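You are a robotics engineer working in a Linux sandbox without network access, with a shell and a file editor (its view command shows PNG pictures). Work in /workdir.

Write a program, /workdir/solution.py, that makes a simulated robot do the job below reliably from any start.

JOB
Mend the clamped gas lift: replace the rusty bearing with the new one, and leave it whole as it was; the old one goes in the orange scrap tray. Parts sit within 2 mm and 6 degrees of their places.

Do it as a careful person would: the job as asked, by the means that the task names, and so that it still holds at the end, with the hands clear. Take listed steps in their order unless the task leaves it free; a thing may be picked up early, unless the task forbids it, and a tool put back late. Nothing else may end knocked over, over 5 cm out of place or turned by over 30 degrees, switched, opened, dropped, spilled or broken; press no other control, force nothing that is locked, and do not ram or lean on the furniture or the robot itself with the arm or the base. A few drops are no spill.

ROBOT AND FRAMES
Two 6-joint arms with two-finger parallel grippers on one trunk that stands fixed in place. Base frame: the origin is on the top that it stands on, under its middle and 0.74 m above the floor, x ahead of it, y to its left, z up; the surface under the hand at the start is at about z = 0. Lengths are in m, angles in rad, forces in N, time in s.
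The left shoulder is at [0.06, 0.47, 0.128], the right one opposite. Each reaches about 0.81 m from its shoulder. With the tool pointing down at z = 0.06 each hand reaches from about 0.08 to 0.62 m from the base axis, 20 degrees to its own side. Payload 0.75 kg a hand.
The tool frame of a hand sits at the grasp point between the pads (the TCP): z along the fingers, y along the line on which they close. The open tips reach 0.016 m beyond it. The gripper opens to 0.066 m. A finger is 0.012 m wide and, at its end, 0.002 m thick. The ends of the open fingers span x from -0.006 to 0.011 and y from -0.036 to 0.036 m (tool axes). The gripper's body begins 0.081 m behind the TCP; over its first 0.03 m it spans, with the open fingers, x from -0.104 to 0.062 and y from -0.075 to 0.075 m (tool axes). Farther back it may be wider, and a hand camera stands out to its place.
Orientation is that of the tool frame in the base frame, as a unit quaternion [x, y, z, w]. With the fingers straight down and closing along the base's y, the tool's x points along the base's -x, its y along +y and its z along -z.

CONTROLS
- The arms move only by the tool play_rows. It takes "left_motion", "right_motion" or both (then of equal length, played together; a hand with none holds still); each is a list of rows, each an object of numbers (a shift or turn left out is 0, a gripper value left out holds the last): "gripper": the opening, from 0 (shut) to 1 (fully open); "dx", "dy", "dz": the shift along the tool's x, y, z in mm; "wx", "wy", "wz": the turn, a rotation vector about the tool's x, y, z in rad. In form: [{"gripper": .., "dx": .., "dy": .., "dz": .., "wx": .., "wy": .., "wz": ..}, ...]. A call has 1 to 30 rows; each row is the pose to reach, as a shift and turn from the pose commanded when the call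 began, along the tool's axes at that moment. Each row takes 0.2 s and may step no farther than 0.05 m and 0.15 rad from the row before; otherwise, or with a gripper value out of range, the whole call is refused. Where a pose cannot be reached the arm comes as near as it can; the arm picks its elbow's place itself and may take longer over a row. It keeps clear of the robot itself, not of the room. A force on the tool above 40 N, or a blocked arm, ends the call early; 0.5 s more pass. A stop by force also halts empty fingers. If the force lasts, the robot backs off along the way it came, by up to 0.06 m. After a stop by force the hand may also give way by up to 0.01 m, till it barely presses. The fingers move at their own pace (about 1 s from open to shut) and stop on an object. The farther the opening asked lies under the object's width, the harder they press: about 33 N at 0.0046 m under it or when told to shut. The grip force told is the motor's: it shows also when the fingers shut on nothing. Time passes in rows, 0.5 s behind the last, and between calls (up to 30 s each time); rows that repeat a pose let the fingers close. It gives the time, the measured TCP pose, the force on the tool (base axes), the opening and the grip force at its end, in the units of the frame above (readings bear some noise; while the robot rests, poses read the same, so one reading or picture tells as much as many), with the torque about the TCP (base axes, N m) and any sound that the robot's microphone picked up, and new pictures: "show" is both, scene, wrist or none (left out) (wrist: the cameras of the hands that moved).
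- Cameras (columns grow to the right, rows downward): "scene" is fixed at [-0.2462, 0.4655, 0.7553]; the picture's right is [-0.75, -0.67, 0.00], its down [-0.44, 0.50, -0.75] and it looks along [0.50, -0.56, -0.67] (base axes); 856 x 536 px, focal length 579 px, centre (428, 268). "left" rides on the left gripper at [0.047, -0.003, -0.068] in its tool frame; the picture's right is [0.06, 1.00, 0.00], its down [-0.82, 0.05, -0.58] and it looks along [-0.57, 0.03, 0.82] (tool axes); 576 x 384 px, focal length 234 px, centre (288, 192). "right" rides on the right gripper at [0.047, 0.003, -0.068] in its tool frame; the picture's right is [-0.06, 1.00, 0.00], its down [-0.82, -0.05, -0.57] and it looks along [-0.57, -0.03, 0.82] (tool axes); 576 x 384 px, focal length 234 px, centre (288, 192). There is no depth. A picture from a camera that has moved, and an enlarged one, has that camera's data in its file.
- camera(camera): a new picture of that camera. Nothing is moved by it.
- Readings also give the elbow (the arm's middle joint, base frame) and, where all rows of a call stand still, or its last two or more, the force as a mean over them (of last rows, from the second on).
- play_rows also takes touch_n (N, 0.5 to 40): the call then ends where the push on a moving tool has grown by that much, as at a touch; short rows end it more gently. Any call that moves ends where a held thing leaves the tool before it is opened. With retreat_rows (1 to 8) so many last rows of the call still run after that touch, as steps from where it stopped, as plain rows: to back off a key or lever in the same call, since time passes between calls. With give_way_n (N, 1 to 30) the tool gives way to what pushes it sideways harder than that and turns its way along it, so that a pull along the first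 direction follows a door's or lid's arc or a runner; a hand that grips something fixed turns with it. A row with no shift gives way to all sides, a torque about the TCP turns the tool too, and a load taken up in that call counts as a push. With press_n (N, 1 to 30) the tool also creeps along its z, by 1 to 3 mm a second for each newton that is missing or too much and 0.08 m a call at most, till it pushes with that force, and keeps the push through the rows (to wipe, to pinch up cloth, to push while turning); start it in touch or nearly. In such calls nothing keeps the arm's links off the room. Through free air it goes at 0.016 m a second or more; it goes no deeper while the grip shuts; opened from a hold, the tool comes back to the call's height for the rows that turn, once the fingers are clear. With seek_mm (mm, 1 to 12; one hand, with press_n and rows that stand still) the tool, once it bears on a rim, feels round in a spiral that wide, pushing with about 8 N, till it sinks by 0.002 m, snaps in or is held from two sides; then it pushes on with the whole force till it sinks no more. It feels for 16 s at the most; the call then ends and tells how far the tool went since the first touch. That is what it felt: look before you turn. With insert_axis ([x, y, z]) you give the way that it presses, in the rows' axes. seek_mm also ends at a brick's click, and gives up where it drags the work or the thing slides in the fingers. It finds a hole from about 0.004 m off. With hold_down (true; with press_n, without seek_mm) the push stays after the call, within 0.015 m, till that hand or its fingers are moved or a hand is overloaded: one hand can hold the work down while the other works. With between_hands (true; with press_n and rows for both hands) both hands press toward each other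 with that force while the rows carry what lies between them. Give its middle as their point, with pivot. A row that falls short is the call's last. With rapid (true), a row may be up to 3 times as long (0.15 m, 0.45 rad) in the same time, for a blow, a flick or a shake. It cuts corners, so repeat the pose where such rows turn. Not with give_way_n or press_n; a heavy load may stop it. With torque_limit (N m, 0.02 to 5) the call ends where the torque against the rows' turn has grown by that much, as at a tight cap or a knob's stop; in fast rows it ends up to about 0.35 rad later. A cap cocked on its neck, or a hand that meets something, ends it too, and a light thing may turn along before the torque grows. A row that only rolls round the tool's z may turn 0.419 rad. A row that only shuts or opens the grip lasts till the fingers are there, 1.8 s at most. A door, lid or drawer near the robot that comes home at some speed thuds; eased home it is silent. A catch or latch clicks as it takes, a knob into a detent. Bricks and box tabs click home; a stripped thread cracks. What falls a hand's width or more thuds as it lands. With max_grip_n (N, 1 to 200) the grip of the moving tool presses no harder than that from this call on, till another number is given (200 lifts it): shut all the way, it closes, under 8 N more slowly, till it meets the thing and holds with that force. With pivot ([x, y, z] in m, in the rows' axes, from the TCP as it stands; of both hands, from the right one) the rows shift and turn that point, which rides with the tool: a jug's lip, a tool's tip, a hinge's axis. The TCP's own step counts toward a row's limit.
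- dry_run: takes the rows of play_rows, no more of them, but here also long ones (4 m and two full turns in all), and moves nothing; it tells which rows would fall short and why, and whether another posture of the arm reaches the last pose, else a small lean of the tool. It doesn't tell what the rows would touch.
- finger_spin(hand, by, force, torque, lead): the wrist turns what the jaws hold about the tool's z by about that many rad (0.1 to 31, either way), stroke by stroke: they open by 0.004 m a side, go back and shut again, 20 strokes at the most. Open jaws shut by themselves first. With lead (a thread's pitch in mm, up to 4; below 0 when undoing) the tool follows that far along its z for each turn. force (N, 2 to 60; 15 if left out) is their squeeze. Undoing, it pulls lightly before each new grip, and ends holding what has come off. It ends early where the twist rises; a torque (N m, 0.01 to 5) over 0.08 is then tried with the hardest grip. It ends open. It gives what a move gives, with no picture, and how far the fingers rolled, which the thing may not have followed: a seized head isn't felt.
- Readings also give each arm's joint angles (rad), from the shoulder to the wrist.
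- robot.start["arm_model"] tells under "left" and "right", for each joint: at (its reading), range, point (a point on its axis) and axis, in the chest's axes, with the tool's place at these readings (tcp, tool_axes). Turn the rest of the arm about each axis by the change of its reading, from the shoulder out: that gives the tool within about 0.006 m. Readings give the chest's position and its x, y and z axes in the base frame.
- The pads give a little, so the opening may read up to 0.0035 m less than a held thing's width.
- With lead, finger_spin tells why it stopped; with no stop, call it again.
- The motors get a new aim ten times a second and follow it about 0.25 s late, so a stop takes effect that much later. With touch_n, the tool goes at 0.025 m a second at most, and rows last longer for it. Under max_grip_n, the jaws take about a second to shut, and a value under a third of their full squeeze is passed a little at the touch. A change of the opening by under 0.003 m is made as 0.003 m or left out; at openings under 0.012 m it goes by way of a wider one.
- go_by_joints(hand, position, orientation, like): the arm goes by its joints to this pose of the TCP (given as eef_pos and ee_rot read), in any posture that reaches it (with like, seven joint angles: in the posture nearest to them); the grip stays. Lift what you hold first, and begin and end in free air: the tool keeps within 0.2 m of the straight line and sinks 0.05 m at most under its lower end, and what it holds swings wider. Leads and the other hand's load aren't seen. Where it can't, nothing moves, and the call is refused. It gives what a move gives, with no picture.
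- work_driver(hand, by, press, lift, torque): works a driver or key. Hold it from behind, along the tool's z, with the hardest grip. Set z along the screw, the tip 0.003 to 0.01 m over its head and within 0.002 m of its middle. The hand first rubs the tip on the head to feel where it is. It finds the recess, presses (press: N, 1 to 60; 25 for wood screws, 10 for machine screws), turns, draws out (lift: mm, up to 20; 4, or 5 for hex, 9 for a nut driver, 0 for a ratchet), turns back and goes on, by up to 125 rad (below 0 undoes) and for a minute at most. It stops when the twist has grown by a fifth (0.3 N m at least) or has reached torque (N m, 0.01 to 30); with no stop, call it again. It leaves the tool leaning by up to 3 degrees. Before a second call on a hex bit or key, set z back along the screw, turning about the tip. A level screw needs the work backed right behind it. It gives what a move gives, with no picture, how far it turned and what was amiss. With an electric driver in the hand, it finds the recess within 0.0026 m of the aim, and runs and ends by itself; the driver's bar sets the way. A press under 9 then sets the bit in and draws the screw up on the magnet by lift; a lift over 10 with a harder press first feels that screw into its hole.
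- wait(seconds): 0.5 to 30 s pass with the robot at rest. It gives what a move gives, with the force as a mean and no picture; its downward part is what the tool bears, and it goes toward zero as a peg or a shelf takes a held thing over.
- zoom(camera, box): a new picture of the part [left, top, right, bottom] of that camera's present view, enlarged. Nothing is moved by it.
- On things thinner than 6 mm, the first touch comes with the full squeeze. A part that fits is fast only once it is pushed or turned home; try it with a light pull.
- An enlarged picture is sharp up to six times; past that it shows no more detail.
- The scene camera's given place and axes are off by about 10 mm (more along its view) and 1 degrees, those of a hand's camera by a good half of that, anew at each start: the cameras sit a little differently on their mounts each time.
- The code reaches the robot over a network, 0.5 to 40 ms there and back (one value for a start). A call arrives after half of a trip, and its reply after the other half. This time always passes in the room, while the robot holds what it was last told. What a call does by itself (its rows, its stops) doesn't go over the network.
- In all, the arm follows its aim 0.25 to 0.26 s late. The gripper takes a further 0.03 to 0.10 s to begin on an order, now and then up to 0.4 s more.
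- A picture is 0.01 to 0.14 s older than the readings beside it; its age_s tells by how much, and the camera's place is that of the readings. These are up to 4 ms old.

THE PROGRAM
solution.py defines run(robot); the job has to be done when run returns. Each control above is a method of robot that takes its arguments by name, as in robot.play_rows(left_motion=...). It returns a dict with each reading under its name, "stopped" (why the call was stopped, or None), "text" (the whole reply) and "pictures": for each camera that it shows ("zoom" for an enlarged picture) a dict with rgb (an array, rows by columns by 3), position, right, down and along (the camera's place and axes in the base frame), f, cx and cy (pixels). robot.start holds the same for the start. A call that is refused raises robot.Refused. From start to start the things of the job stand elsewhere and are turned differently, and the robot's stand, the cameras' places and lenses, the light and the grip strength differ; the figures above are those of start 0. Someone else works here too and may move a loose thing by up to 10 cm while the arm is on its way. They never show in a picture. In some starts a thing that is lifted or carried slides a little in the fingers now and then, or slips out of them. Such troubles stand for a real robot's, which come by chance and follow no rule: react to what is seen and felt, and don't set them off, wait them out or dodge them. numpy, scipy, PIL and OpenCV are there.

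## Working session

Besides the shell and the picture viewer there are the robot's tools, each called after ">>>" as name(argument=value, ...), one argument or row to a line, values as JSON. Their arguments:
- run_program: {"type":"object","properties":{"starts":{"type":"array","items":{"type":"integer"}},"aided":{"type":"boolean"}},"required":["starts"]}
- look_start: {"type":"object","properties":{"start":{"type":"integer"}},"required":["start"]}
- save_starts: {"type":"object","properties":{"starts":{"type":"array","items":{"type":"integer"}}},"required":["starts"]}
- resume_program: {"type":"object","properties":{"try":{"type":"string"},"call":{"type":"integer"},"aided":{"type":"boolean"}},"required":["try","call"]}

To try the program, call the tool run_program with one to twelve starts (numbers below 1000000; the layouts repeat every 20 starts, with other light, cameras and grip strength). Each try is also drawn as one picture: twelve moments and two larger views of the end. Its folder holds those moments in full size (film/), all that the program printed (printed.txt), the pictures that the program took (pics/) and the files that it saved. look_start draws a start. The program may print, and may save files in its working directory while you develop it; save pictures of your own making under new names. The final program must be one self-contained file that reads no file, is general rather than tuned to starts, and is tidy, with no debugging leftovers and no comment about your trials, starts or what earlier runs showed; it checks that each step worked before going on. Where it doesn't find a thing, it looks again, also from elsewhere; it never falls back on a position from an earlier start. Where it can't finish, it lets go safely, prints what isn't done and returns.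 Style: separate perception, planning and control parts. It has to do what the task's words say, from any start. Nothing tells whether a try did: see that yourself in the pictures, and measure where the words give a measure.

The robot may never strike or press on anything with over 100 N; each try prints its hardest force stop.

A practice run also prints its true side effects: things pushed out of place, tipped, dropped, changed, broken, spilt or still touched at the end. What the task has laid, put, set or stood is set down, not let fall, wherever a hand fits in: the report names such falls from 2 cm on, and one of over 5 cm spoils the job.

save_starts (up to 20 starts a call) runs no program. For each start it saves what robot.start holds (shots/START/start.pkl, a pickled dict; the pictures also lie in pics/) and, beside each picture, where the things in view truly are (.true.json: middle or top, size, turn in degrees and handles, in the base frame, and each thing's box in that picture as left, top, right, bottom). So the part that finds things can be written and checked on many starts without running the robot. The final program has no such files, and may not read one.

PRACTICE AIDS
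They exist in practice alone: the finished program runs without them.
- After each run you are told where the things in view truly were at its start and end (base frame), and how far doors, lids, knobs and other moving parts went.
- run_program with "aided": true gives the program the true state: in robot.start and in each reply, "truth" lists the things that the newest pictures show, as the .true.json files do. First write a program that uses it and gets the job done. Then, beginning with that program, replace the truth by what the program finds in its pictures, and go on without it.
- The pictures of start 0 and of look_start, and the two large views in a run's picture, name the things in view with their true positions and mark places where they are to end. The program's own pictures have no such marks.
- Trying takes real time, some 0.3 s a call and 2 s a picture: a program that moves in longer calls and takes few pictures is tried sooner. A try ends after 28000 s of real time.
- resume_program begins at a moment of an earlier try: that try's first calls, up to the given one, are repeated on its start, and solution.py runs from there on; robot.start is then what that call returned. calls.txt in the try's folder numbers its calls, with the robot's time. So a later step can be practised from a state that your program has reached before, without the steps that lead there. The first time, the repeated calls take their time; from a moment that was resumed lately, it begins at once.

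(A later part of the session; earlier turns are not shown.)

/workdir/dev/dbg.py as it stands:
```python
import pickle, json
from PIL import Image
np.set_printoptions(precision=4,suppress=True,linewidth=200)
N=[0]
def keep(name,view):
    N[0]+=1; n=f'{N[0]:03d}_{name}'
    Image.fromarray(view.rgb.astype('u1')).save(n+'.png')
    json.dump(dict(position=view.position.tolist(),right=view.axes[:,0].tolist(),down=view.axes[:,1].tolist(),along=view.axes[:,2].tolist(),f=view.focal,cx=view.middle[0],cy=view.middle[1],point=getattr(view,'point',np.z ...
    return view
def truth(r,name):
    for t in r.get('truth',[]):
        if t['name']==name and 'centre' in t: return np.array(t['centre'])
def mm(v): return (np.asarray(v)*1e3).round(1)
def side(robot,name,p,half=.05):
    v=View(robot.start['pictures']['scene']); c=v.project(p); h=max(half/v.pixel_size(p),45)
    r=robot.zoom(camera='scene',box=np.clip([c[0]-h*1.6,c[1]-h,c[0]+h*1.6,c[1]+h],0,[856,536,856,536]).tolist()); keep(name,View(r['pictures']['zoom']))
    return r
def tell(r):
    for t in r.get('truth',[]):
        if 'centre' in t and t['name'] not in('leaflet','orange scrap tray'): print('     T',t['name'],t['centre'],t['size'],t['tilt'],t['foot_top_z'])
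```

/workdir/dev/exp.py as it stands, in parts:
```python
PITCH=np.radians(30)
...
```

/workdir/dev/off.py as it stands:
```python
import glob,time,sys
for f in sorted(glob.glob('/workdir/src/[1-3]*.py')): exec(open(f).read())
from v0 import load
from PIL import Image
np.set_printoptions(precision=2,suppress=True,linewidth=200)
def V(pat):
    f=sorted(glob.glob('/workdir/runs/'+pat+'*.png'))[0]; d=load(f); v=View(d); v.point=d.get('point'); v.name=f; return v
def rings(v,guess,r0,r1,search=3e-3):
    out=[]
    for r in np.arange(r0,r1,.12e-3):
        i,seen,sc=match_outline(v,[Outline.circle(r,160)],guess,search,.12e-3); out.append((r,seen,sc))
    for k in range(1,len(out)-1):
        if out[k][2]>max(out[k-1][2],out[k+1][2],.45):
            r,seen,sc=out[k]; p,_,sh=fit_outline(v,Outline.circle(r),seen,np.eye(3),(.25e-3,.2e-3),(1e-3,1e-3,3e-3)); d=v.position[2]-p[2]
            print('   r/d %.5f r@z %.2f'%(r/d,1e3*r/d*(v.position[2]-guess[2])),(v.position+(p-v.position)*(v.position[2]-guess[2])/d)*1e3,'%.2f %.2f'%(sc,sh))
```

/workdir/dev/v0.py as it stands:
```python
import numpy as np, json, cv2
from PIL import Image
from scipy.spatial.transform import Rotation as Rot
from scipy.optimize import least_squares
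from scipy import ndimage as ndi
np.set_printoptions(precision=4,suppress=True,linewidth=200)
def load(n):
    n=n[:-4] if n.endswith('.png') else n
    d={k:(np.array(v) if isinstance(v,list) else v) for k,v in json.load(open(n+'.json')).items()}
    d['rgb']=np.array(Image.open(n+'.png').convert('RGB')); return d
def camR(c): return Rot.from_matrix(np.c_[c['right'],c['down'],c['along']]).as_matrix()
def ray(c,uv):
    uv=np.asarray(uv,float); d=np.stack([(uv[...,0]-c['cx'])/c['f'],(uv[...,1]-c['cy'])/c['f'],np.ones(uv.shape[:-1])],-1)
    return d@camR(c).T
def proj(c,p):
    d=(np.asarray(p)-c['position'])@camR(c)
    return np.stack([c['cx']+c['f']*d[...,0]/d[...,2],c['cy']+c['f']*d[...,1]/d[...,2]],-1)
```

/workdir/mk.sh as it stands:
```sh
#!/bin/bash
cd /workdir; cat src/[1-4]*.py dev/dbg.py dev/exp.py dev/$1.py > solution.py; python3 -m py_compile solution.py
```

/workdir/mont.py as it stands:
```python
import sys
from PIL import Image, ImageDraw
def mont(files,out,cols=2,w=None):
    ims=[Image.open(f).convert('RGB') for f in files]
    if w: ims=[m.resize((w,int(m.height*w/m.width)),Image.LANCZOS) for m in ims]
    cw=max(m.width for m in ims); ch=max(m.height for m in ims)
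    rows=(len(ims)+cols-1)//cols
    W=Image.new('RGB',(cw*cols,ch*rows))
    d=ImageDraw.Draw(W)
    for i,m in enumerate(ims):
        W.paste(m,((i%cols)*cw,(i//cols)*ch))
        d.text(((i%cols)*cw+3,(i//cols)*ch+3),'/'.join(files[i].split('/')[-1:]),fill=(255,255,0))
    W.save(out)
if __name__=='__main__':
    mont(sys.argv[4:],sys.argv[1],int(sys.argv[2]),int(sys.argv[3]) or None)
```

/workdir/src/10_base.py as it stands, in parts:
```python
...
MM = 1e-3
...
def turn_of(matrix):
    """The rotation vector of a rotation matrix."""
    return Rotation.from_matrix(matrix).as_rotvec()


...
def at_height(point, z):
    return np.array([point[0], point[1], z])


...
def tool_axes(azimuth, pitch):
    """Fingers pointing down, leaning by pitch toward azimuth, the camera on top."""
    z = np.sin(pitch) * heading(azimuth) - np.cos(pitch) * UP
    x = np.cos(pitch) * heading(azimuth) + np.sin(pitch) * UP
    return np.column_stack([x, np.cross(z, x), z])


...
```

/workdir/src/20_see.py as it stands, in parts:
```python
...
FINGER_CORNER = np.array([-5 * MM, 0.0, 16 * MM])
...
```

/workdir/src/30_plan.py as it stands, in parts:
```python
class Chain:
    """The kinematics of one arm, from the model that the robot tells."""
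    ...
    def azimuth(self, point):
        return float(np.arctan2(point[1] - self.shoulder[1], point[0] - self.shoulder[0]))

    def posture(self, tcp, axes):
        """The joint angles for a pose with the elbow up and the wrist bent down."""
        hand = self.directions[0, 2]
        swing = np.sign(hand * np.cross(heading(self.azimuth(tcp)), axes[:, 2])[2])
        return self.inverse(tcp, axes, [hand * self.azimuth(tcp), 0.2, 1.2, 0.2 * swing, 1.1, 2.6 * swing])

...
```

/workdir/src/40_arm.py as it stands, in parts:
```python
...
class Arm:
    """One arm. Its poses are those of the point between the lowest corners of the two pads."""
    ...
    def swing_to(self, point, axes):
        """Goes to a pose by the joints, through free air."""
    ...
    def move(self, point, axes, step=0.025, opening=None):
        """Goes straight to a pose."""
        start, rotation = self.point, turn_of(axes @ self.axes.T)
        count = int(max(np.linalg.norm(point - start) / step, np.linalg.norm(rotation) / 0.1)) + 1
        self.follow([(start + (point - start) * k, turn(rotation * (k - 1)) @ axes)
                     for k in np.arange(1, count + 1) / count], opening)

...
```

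```bash
cd /workdir/runs/012_start2; grep -v '  T ' printed.txt | sed -n '64,100p' | cut -c1-150; grep 'T ' printed.txt | head -20|cut -c1-120; ls 0*.png | tail -n +30 | tr '\n' ' '; python3 /workdir/mont.py /tmp/m1.png 5 384 $(ls 0*.png | tail -n +37)
```

```text
 circle tube_held [242.9 -49.5 186.7] d [-0.1  0.1  0.5] from pt [-0.1  1.1 23.9] 0.88 0.94
  rise 0.01 [0.5 0.3 4.9] F [ 0.  -1.2 -2.5] 47.7 None None
  rise 0.06 [ 1.   1.  53.6] F [ 1.3  1.8 -3.4] 47.7 None None
  rise 0.16 [  2.7   1.8 155.3] F [ 3.2  3.8 -0.1] 47.7 None None
 circle tube_up [245.8 -47.7 341.8] d [ 0.3 -1.3 -0.5] from pt [-0.   1.1 23.9] 0.9 0.92
held [ 21.1  -0.2 -11.3] [ 21.   -0.2 -11.4]
   settle 2 miss [ 1.1 -0.6  0.2] bias [-3.1  1.8  4.4]
down [ 0.5  0.1 -1.4] [-1.6 -0.3 -0.8]
   settle 1 miss [-0.1 -0.4 -1.6] bias [-2.9  0.9  1.1]
 circle rod [249.1 -49.8 202.6] d [-0.1  0.4 -4.4] from pt [ -0.6   0.9 -49.1] 0.62 0.46
   settle 1 miss [0.1 1.  1.3] bias [-2.8  1.2  1.5]
 circle rod [248.9 -50.2 202.6] d [-0.3  0.  -4.5] from pt [ -0.2   1.8 -20.9] 0.61 0.49
   settle 2 miss [-0.3  0.1  1.9] bias [-3.1  0.9  2.1]
 circle rod [249.  -50.2 202.5] d [-0.2 -0.  -4.6] from pt [-0.7  1.  -3.7] 0.76 0.46
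   settle 1 miss [0.2 0.1 0.2] bias [-3.   0.9  2.2]
 circle ring [249.3 -50.2 190.9] d [ 0.1 -0.   4.9] from pt [-0.2  0.9 -6.8] 0.77 0.79
   settle 1 miss [ 0.2 -0.3 -0.4] bias [-2.9  0.8  2. ]
 circle ring_at [248.9 -50.3 190.9] d [-0.4 -0.1 -0. ] from pt [-0.4  1.1  5. ] 0.88 0.8
grip ring 21.7 32.6 F [1.3 2.  2.6] moved [-0.7  0.4  0.2]
 circle ring_held [249.1 -49.8 190.6] d [ 0.2  0.5 -0.3] from pt [0.3 1.4 4.8] 0.63 0.73
  rise 0.004 [-0.1 -0.3  2.9] F [-0.4 -0.1 -1.8] 21.7 None None
  rise 0.02 [ 0.4  0.3 18.2] F [1.9 4.3 0.6] 21.7 None None
  rise 0.035 [ 1.7 -0.5 33.3] F [1.8 2.7 0.9] 21.7 None None
 circle ring_up [250.7 -50.4 223.8] d [ 0.2 -0.9  0.1] from pt [0.3 1.4 4.8] 0.67 0.73
held [ 3.6  0.2 -3.5] [ 3.6  0.2 -3.5]
   settle 8 miss [-0.4  1.  -5.3] bias [-5.1  3.2 -3.6]
 circle ring_over [ 203.1 -263.9   40.5] d [ 0.5 -0.9  0.2] from pt [0.6 1.3 4.7] 0.65 0.73
  down [-0.4 -3.1 15.9] F [ 2.8  3.4 -0.6]
 circle ring_down [ 202.1 -266.    39. ] d [ 0.2 -0.9  0.2] from pt [0.7 1.3 4.8] 0.64 0.72
 circle ring_left [ 201.3 -264.9   25.9] d [-0.9 -2.9  2.9] from pt [  1.7   4.1 -36.7] 0.14 0.2
   settle 8 miss [-0.   0.8 -8.7] bias [-5.2  4.5 -6. ]
 circle rod [248.9 -50.  199.2] d [-0.3  0.2 -2.9] from pt [ -0.3   1.9 -59.6] 0.63 0.54
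   settle 7 miss [ 0.6  0.1 -0.6] bias [ -6.1   5.4 -11.8]
 circle rod [248.9 -50.3 202.3] d [-0.3 -0.1  0.3] from pt [  0.1   1.2 -23.4] 0.54 0.48
   settle 1 miss [ 0.7  0.3 -1.9] bias [ -5.9   5.5 -12.4]
 circle rod [249.1 -50.3 201.8] d [-0.1 -0.1 -0.3] from pt [ 0.1  1.2 -8.2] 0.58 0.45
   settle 5 miss [0.1 0.3 0.2] bias [ -5.4   6.8 -14.1]
     T rubber bumper [0.25, -0.05, 0.135] [0.026, 0.026, 0.02] 0 [0.125, 0.145]
     T thrust washer [0.25, -0.05, 0.171] [0.029, 0.029, 0.003] 2 [0.169, 0.174]
     T new bearing [0.205, -0.21, 0.022] [0.026, 0.025, 0.007] 0 [0.018, 0.025]
     T thrust washer [0.25, -0.05, 0.181] [0.029, 0.029, 0.003] 2 [0.179, 0.184]
     T cushion ring [0.25, -0.05, 0.187] [0.025, 0.025, 0.008] 2 [0.182, 0.192]
     T outer tube [0.248, -0.048, 0.336] [0.05, 0.049, 0.121] 0 [0.275, 0.397]
     T brass washer [0.256, -0.26, 0.02] [0.024, 0.024, 0.004] 0 [0.018, 0.022]
     T retaining cap [0.255, -0.21, 0.026] [0.019, 0.018, 0.016] 0 [0.018, 0.034]
     T rusty bearing [0.25, -0.05, 0.176] [0.026, 0.025, 0.007] 2 [0.172, 0.181]
     T rubber bumper [0.25, -0.05, 0.135] [0.026, 0.026, 0.02] 0 [0.125, 0.145]
     T thrust washer [0.25, -0.05, 0.171] [0.029, 0.029, 0.003] 2 [0.169, 0.174]
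     T new bearing [0.205, -0.21, 0.022] [0.026, 0.025, 0.007] 0 [0.018, 0.025]
     T thrust washer [0.25, -0.05, 0.181] [0.029, 0.029, 0.003] 2 [0.179, 0.184]
     T cushion ring [0.25, -0.05, 0.187] [0.025, 0.025, 0.008] 2 [0.182, 0.192]
     T outer tube [0.374, -0.507, 0.061] [0.05, 0.049, 0.121] 0 [0.0, 0.121]
     T brass washer [0.256, -0.26, 0.02] [0.024, 0.024, 0.004] 0 [0.018, 0.022]
     T retaining cap [0.255, -0.21, 0.026] [0.019, 0.018, 0.016] 0 [0.018, 0.034]
     T rusty bearing [0.25, -0.05, 0.176] [0.026, 0.025, 0.007] 2 [0.172, 0.181]
     T rubber bumper [0.25, -0.05, 0.135] [0.026, 0.026, 0.02] 0 [0.125, 0.145]
     T thrust washer [0.25, -0.05, 0.171] [0.029, 0.029, 0.003] 1 [0.17, 0.173]
030_tube.png 031_tube.png 032_tube_at.png 033_tube_held.png 034_tube_up.png 035_tube_all.png 036_tube_z.png 037_left.png 038_left.png 039_left.png 040_tube_all.png 041_tube_left.png 042_rod.png 043_stack.png 044_rod.png 045_stack.png 046_rod.png 047_stack.png 048_ring.png 049_ring_at.png 050_ring_held.png 051_ring_up.png 052_ring_over.png 053_ring_down.png 054_ring_left.png 055_rod.png 056_stack.png 057_rod.png 058_stack.png 059_rod.png 060_stack.png 061_steel.png 062_steel_at.png 063_steel_held.png 064_steel_up.png 065_steel_over.png 066_steel_down.png 067_steel_left.png 068_rod.png 069_stack.png 070_rod.png 071_stack.png 072_rod.png 073_stack.png 
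```

View /tmp/m1.png

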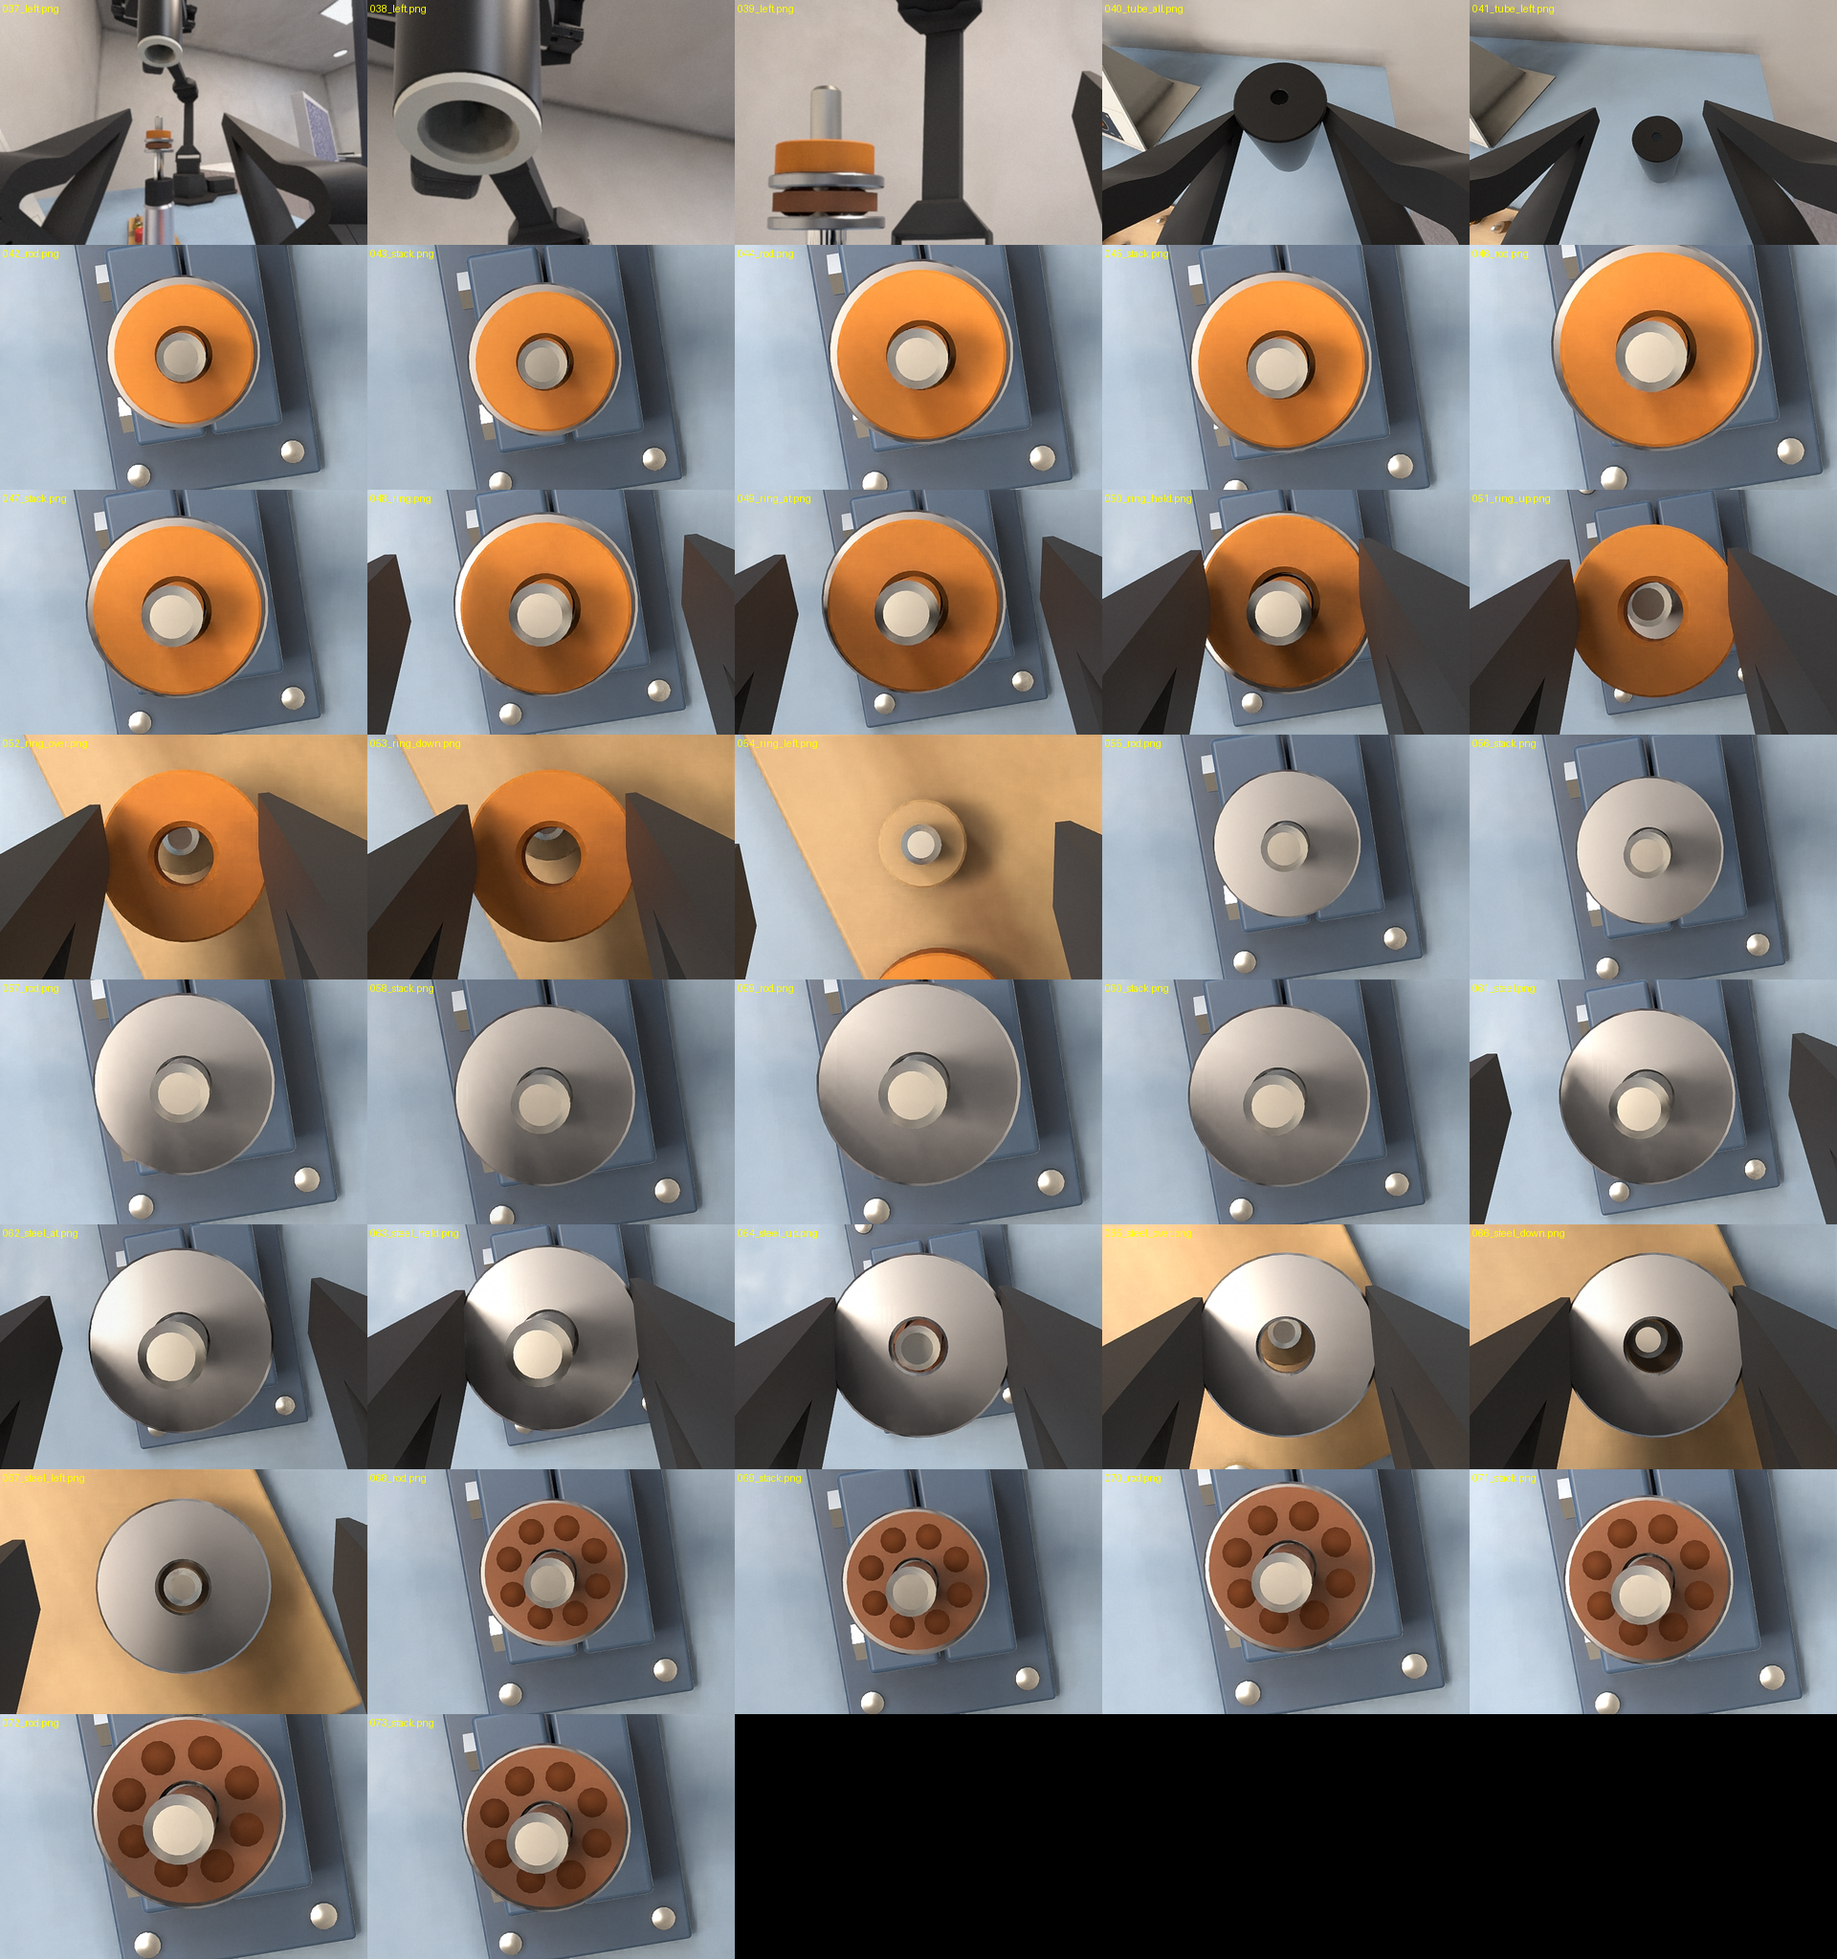

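```bash
cd /workdir/dev; cat > e10.py <<'E'
def run(robot):
    A=Arm(robot,'right')
    for x,y in ((.205,-.26),(.155,-.36),(.155,-.26),(.205,-.36),(.255,-.31),(.155,-.11),(.305,-.11),(.305,-.31)):
        p=np.array([x,y,.008]); o=''
        A.swing_to(p+[0,0,.2],tool_axes(A.chain.azimuth(p)+1.3,PITCH))
        for psi in (20,40,60,80,100,120,150,180):
            R=tool_axes(A.chain.azimuth(p)+np.radians(psi),PITCH); t,a=A.commanded
            rows=[dict(zip(("dx","dy","dz","wx","wy","wz"),np.r_[a.T@(q-R@FINGER_CORNER-t)/MM,turn_of(a.T@R)].tolist())) for q in (p+[0,0,.2],p+[0,0,.08],p+[0,0,.03],p)]
            r=robot.dry_run(right_motion=rows); print(x,y,psi,r['text'][:330].replace('\n',' | '))
    print({k:v for k,v in r.items() if k!='text'})
    p=np.array([.205,-.26,.008]); R=tool_axes(A.chain.azimuth(p)+.35,PITCH); A.swing_to(p+[0,0,.1],R); A.move(p+[0,0,.022],R); print(A.reply['text']); print(A.reply.keys())
E
/workdir/mk.sh e10; cat > a12.py <<'E'
exec(open('off.py').read())
import pickle,json
for k in range(20):
    s=pickle.load(open(f'/workdir/shots/{k}/start.pkl','rb')); T={}
    for f in glob.glob(f'/workdir/shots/{k}/pics/*.true.json'):
        for t in json.load(open(f))['things']:
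            if 'centre' in t: T[t['name']]=t
    C=Chain(s['arm_model']['right'],np.array(s['chest position'])); L=np.array(T['outer tube']['centre']); o=''
    for pit in (30,35,40):
        R=tool_axes(C.azimuth(L)+.35,np.radians(pit))
        zs=[z for z in np.arange(.2,.5,.005) if C.posture(at_height(L,z)-R@FINGER_CORNER,R)[1]<1e-4]; o+=' %.3f'%(max(zs) if zs else 0)
    g=lambda n:(T[n]['centre'][:2],T[n]['yaw']) if n in T else None
    print(k,L[:2],o,'leaf',g('leaflet'),'tray',g('orange scrap tray'),'nb',g('new bearing'))
E
python3 a12.py
```

```text
0 [0.25 0.05]  0.335 0.360 0.385 leaf ([0.475, -0.024], -74.0) tray ([0.119, 0.151], -100.0) nb ([0.23, -0.131], -106.0)
1 [ 0.3 -0.1]  0.435 0.455 0.475 leaf ([0.552, -0.043], -72.0) tray None nb ([0.284, -0.262], -87.0)
2 [ 0.25 -0.05]  0.420 0.440 0.460 leaf None tray ([0.203, 0.181], -62.0) nb ([0.205, -0.21], -90.0)
3 [0.3 0. ]  0.360 0.385 0.410 leaf None tray ([0.316, 0.17], -65.0) nb ([0.287, -0.206], -99.0)
4 [ 0.3  -0.05]  0.400 0.425 0.445 leaf None tray None nb ([0.255, -0.21], -90.0)
5 [ 0.3  -0.05]  0.400 0.425 0.445 leaf ([0.522, -0.037], -73.0) tray None nb ([0.29, -0.227], -79.0)
6 [0.3 0. ]  0.360 0.385 0.410 leaf ([0.55, 0.12], -102.0) tray ([0.285, 0.257], -117.0) nb ([0.283, -0.155], -91.0)
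7 [ 0.25 -0.1 ]  0.450 0.470 0.490 leaf None tray None nb ([0.229, -0.306], -103.0)
8 [ 0.25 -0.1 ]  0.450 0.470 0.490 leaf ([0.5, -0.134], -81.0) tray None nb ([0.228, -0.312], -87.0)
9 [ 0.25 -0.1 ]  0.450 0.470 0.490 leaf ([0.427, -0.147], -88.0) tray None nb ([0.207, -0.285], -85.0)
10 [0.3 0. ]  0.360 0.385 0.410 leaf None tray ([0.271, 0.154], -123.0) nb ([0.273, -0.175], -72.0)
11 [ 0.3 -0.1]  0.435 0.455 0.475 leaf ([0.546, -0.022], -90.0) tray None nb ([0.284, -0.3], -84.0)
12 [0.3 0. ]  0.360 0.385 0.410 leaf ([0.482, -0.006], -81.0) tray None nb ([0.256, -0.184], -95.0)
13 [0.3 0. ]  0.360 0.385 0.410 leaf ([0.529, 0.119], -87.0) tray ([0.29, 0.212], -113.0) nb ([0.283, -0.2], -83.0)
14 [0.2 0. ]  0.395 0.420 0.440 leaf None tray None nb ([0.189, -0.174], -79.0)
15 [ 0.3 -0.1]  0.435 0.455 0.475 leaf ([0.523, -0.142], -108.0) tray None nb ([0.255, -0.26], -90.0)
16 [ 0.3  -0.05]  0.400 0.425 0.445 leaf None tray None nb ([0.27, -0.227], -72.0)
17 [0.3 0. ]  0.360 0.385 0.410 leaf None tray ([0.164, 0.195], -86.0) nb ([0.283, -0.203], -98.0)
18 [0.3 0. ]  0.360 0.385 0.410 leaf None tray None nb ([0.255, -0.181], -82.0)
19 [0.3 0. ]  0.360 0.385 0.410 leaf ([0.576, 0.034], -96.0) tray ([0.302, 0.194], -64.0) nb ([0.285, -0.207], -99.0)
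```

>>> run_program(
  starts=[2],
  aided=true,
)

```text
start 2: the program ran to its end; ended at 16 s after 74 calls; force stops 0; side effects: none; picture: runs/013_start2/film.png
truly, at the start (base frame, m): new bearing middle [0.205, -0.21, 0.022], turned -90.0 degrees; outer tube middle [0.25, -0.05, 0.133], turned -90.0 degrees; brass washer middle [0.25, -0.05, 0.196], turned -90.0 degrees; retaining cap middle [0.25, -0.05, 0.207], turned -90.0 degrees; orange scrap tray top [0.203, 0.181, 0.004], turned -62.0 degrees; orange scrap tray middle [0.203, 0.181, 0.014], turned -62.0 degrees
truly, at the end (base frame, m): new bearing middle [0.205, -0.21, 0.022], turned -90.0 degrees; outer tube middle [0.25, -0.05, 0.133], turned -90.0 degrees; brass washer middle [0.25, -0.05, 0.196], turned -90.0 degrees; retaining cap middle [0.25, -0.05, 0.207], turned -90.0 degrees; orange scrap tray top [0.203, 0.181, 0.004], turned -62.0 degrees; leaflet middle [0.477, -0.002, 0.133], turned -98.0 degrees; orange scrap tray middle [0.203, 0.181, 0.014], turned -62.0 degrees
reach
0.305 -0.31 150 every row is in reach
0.305 -0.31 180 every row is in reach
{'stopped': None, 'every row is in reach': '', 'truth': [{'name': 'new bearing', 'centre': [0.205, -0.21, 0.022], 'size': [0.026, 0.025, 0.007], 'yaw': -90.0, 'tilt': 0, 'foot_top_z': [0.018, 0.025]}, {'name': 'outer tube', 'centre': [0.25, -0.05, 0.133], 'size': [0.05, 0.049, 0.121], 'yaw': -90.0, 'tilt': 0, 'foot_top_z': [0.073, 0.194]}, {'name': 'brass washer', 'centre': [0.25, -0.05, 0.196], 'size': [0.024, 0.024, 0.004], 'yaw': -90.0, 'tilt': 0, 'foot_top_z': [0.194, 0.198]}, {'name': 'retaining cap', 'centre': [0.25, -0.05, 0.207], 'size': [0.019, 0.018, 0.016], 'yaw': -90.0, 'tilt': 0, 'foot_top_z':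 [0.199, 0.215]}, {'name': 'orange scrap tray', 'top': [0.203, 0.181, 0.004], 'size': [0.116, 0.086], 'yaw': -62.0}, {'name': 'leaflet', 'centre': [0.477, -0.002, 0.133], 'size': [0.42, 0.193, 0.265], 'yaw': -98.0, 'tilt': 0, 'foot_top_z': [0.0, 0.265]}, {'name': 'orange scrap tray', 'centre': [0.203, 0.181, 0.014], 'size': [0.13, 0.1, 0.028], 'yaw': -62.0, 'tilt': 0, 'foot_top_z': [0.0, 0.028]}], 'pictures': {}}
t: 15.7
left_eef_pos: [0.3007, 0.4697, 0.325]
left_ee_rot: [0.0, 1.0, 0.002, -0.005]
left_ft_force: [-0.4, 1.0, -0.1]
left_torque: [-0.06, 0.02, -0.02]
left_grip_width: 0.066
left_grip_force: 0.0
left_joint angles: [0.003, -0.333, 0.0, 1.587, -0.003, 1.899, 0.002]
left_elbow: [0.0178, 0.4701, 0.431]
right_eef_pos: [0.2052, -0.2633, 0.05]
right_ee_rot: [0.764, 0.591, 0.205, -0.157]
right_ft_force: [1.2, 0.3, 3.0]
right_torque: [-0.04, 0.04, 0.09]
right_grip_width: 0.066
right_grip_force: 0.0
right_joint angles: [0.747, -0.379, 0.0, 2.705, 0.663, 0.449, 2.021]
right_elbow: [0.019, -0.508, 0.4289]
right hand out of reach, approached as far as the arm can: row 3 (row 3: the arm would meet the robot's body; short by 0.003 m and 0.0 rad)
right joints allow a turn about the tool's z of: [0.0, -5.061]
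chest position: [0.0001, 0.0, 0.1279]
chest axes: [[1.0, 0.0, 0.0], [0.0, 1.0, 0.0], [0.0, 0.0, 1.0]]
dict_keys(['stopped', 'text', 't', 'left_eef_pos', 'left_ee_rot', 'left_ft_force', 'left_torque', 'left_grip_width', 'left_grip_force', 'left_joint angles', 'left_elbow', 'right_eef_pos', 'right_ee_rot', 'right_ft_force', 'right_torque', 'right_grip_width', 'right_grip_force', 'right_joint angles', 'right_elbow', 'right hand out of reach, approached as far as the arm can', "right joints allow a turn about the tool's z of", 'chest position', 'chest axes', 'truth', 'pictures'])
```

```bash
cd /workdir/runs/013_start2; head -64 printed.txt | cut -c1-250 | awk '{k=$1" "$2; t=$0; sub(/^[^ ]+ [^ ]+ [^ ]+ /,"",t); if (t!=last) print $0; last=t}'
```

```text
0.205 -0.26 20 right hand would fall short: row 4 (row 4: the arm would meet the robot's body; short by 0.025 m and 0.0 rad; no clear posture reaches the last pose from here; it does with the tool turned by [0.052, 0.227, 0.14] rad about the base axe
0.205 -0.26 40 every row is in reach
0.155 -0.36 20 right hand would fall short: row 2, 3, 4 (row 2: the arm would meet the robot's body; short by 0.009 m and 0.0 rad; no clear posture reaches the last pose from here)
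0.155 -0.36 40 right hand would fall short: row 3, 4 (row 3: the arm would meet the robot's body; short by 0.031 m and 0.0 rad; no clear posture reaches the last pose from here)
0.155 -0.36 60 right hand would fall short: row 3, 4 (row 3: the arm would meet the robot's body; short by 0.039 m and 0.0 rad; no clear posture reaches the last pose from here)
0.155 -0.36 80 right hand would fall short: row 3, 4 (row 3: the arm would meet the robot's body; short by 0.047 m and 0.0 rad; no clear posture reaches the last pose from here)
0.155 -0.36 150 every row is in reach
0.155 -0.26 20 right hand would fall short: row 4 (row 4: the arm would meet the robot's body; short by 0.031 m and 0.0 rad; no clear posture reaches the last pose from here; it does with the tool turned by [-0.262, 0.017, 0.0] rad about the base axe
0.155 -0.26 40 every row is in reach
0.205 -0.36 20 right hand would fall short: row 3, 4 (row 3: the arm would meet the robot's body; short by 0.033 m and 0.0 rad; no clear posture reaches the last pose from here; it does with the tool turned by [-0.436, 0.279, 0.0] rad about the base 
0.205 -0.36 40 right hand would fall short: row 3, 4 (row 3: the arm would meet the robot's body; short by 0.009 m and 0.0 rad; no clear posture reaches the last pose from here; it does with the tool turned by [0.105, 0.436, 0.262] rad about the base
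0.205 -0.36 60 right hand would fall short: row 3, 4 (row 3: the arm would meet the robot's body; short by 0.014 m and 0.0 rad; no clear posture reaches the last pose from here; it does with the tool turned by [-0.035, 0.227, 0.14] rad about the base
0.205 -0.36 80 right hand would fall short: row 4 (row 4: the arm would meet the robot's body; short by 0.006 m and 0.0 rad; no clear posture reaches the last pose from here; it does with the tool turned by [-0.105, 0.209, 0.14] rad about the base ax
0.205 -0.36 100 every row is in reach
0.255 -0.31 20 right hand would fall short: row 4 (row 4: the arm would meet the robot's body; short by 0.027 m and 0.0 rad; no clear posture reaches the last pose from here; it does with the tool turned by [0.122, 0.192, 0.14] rad about the base axe
0.255 -0.31 40 every row is in reach
0.305 -0.11 150 right hand would fall short: row 1 (row 1: joint 5 at its end (1 is at the shoulder); short by 0.003 m and 0.157 rad; another posture of the arm reaches the last pose)
0.305 -0.11 180 right hand would fall short: row 1, 2 (row 1: joint 5 at its end (1 is at the shoulder); short by 0.003 m and 0.681 rad; another posture of the arm reaches the last pose)
0.305 -0.31 20 every row is in reach
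```

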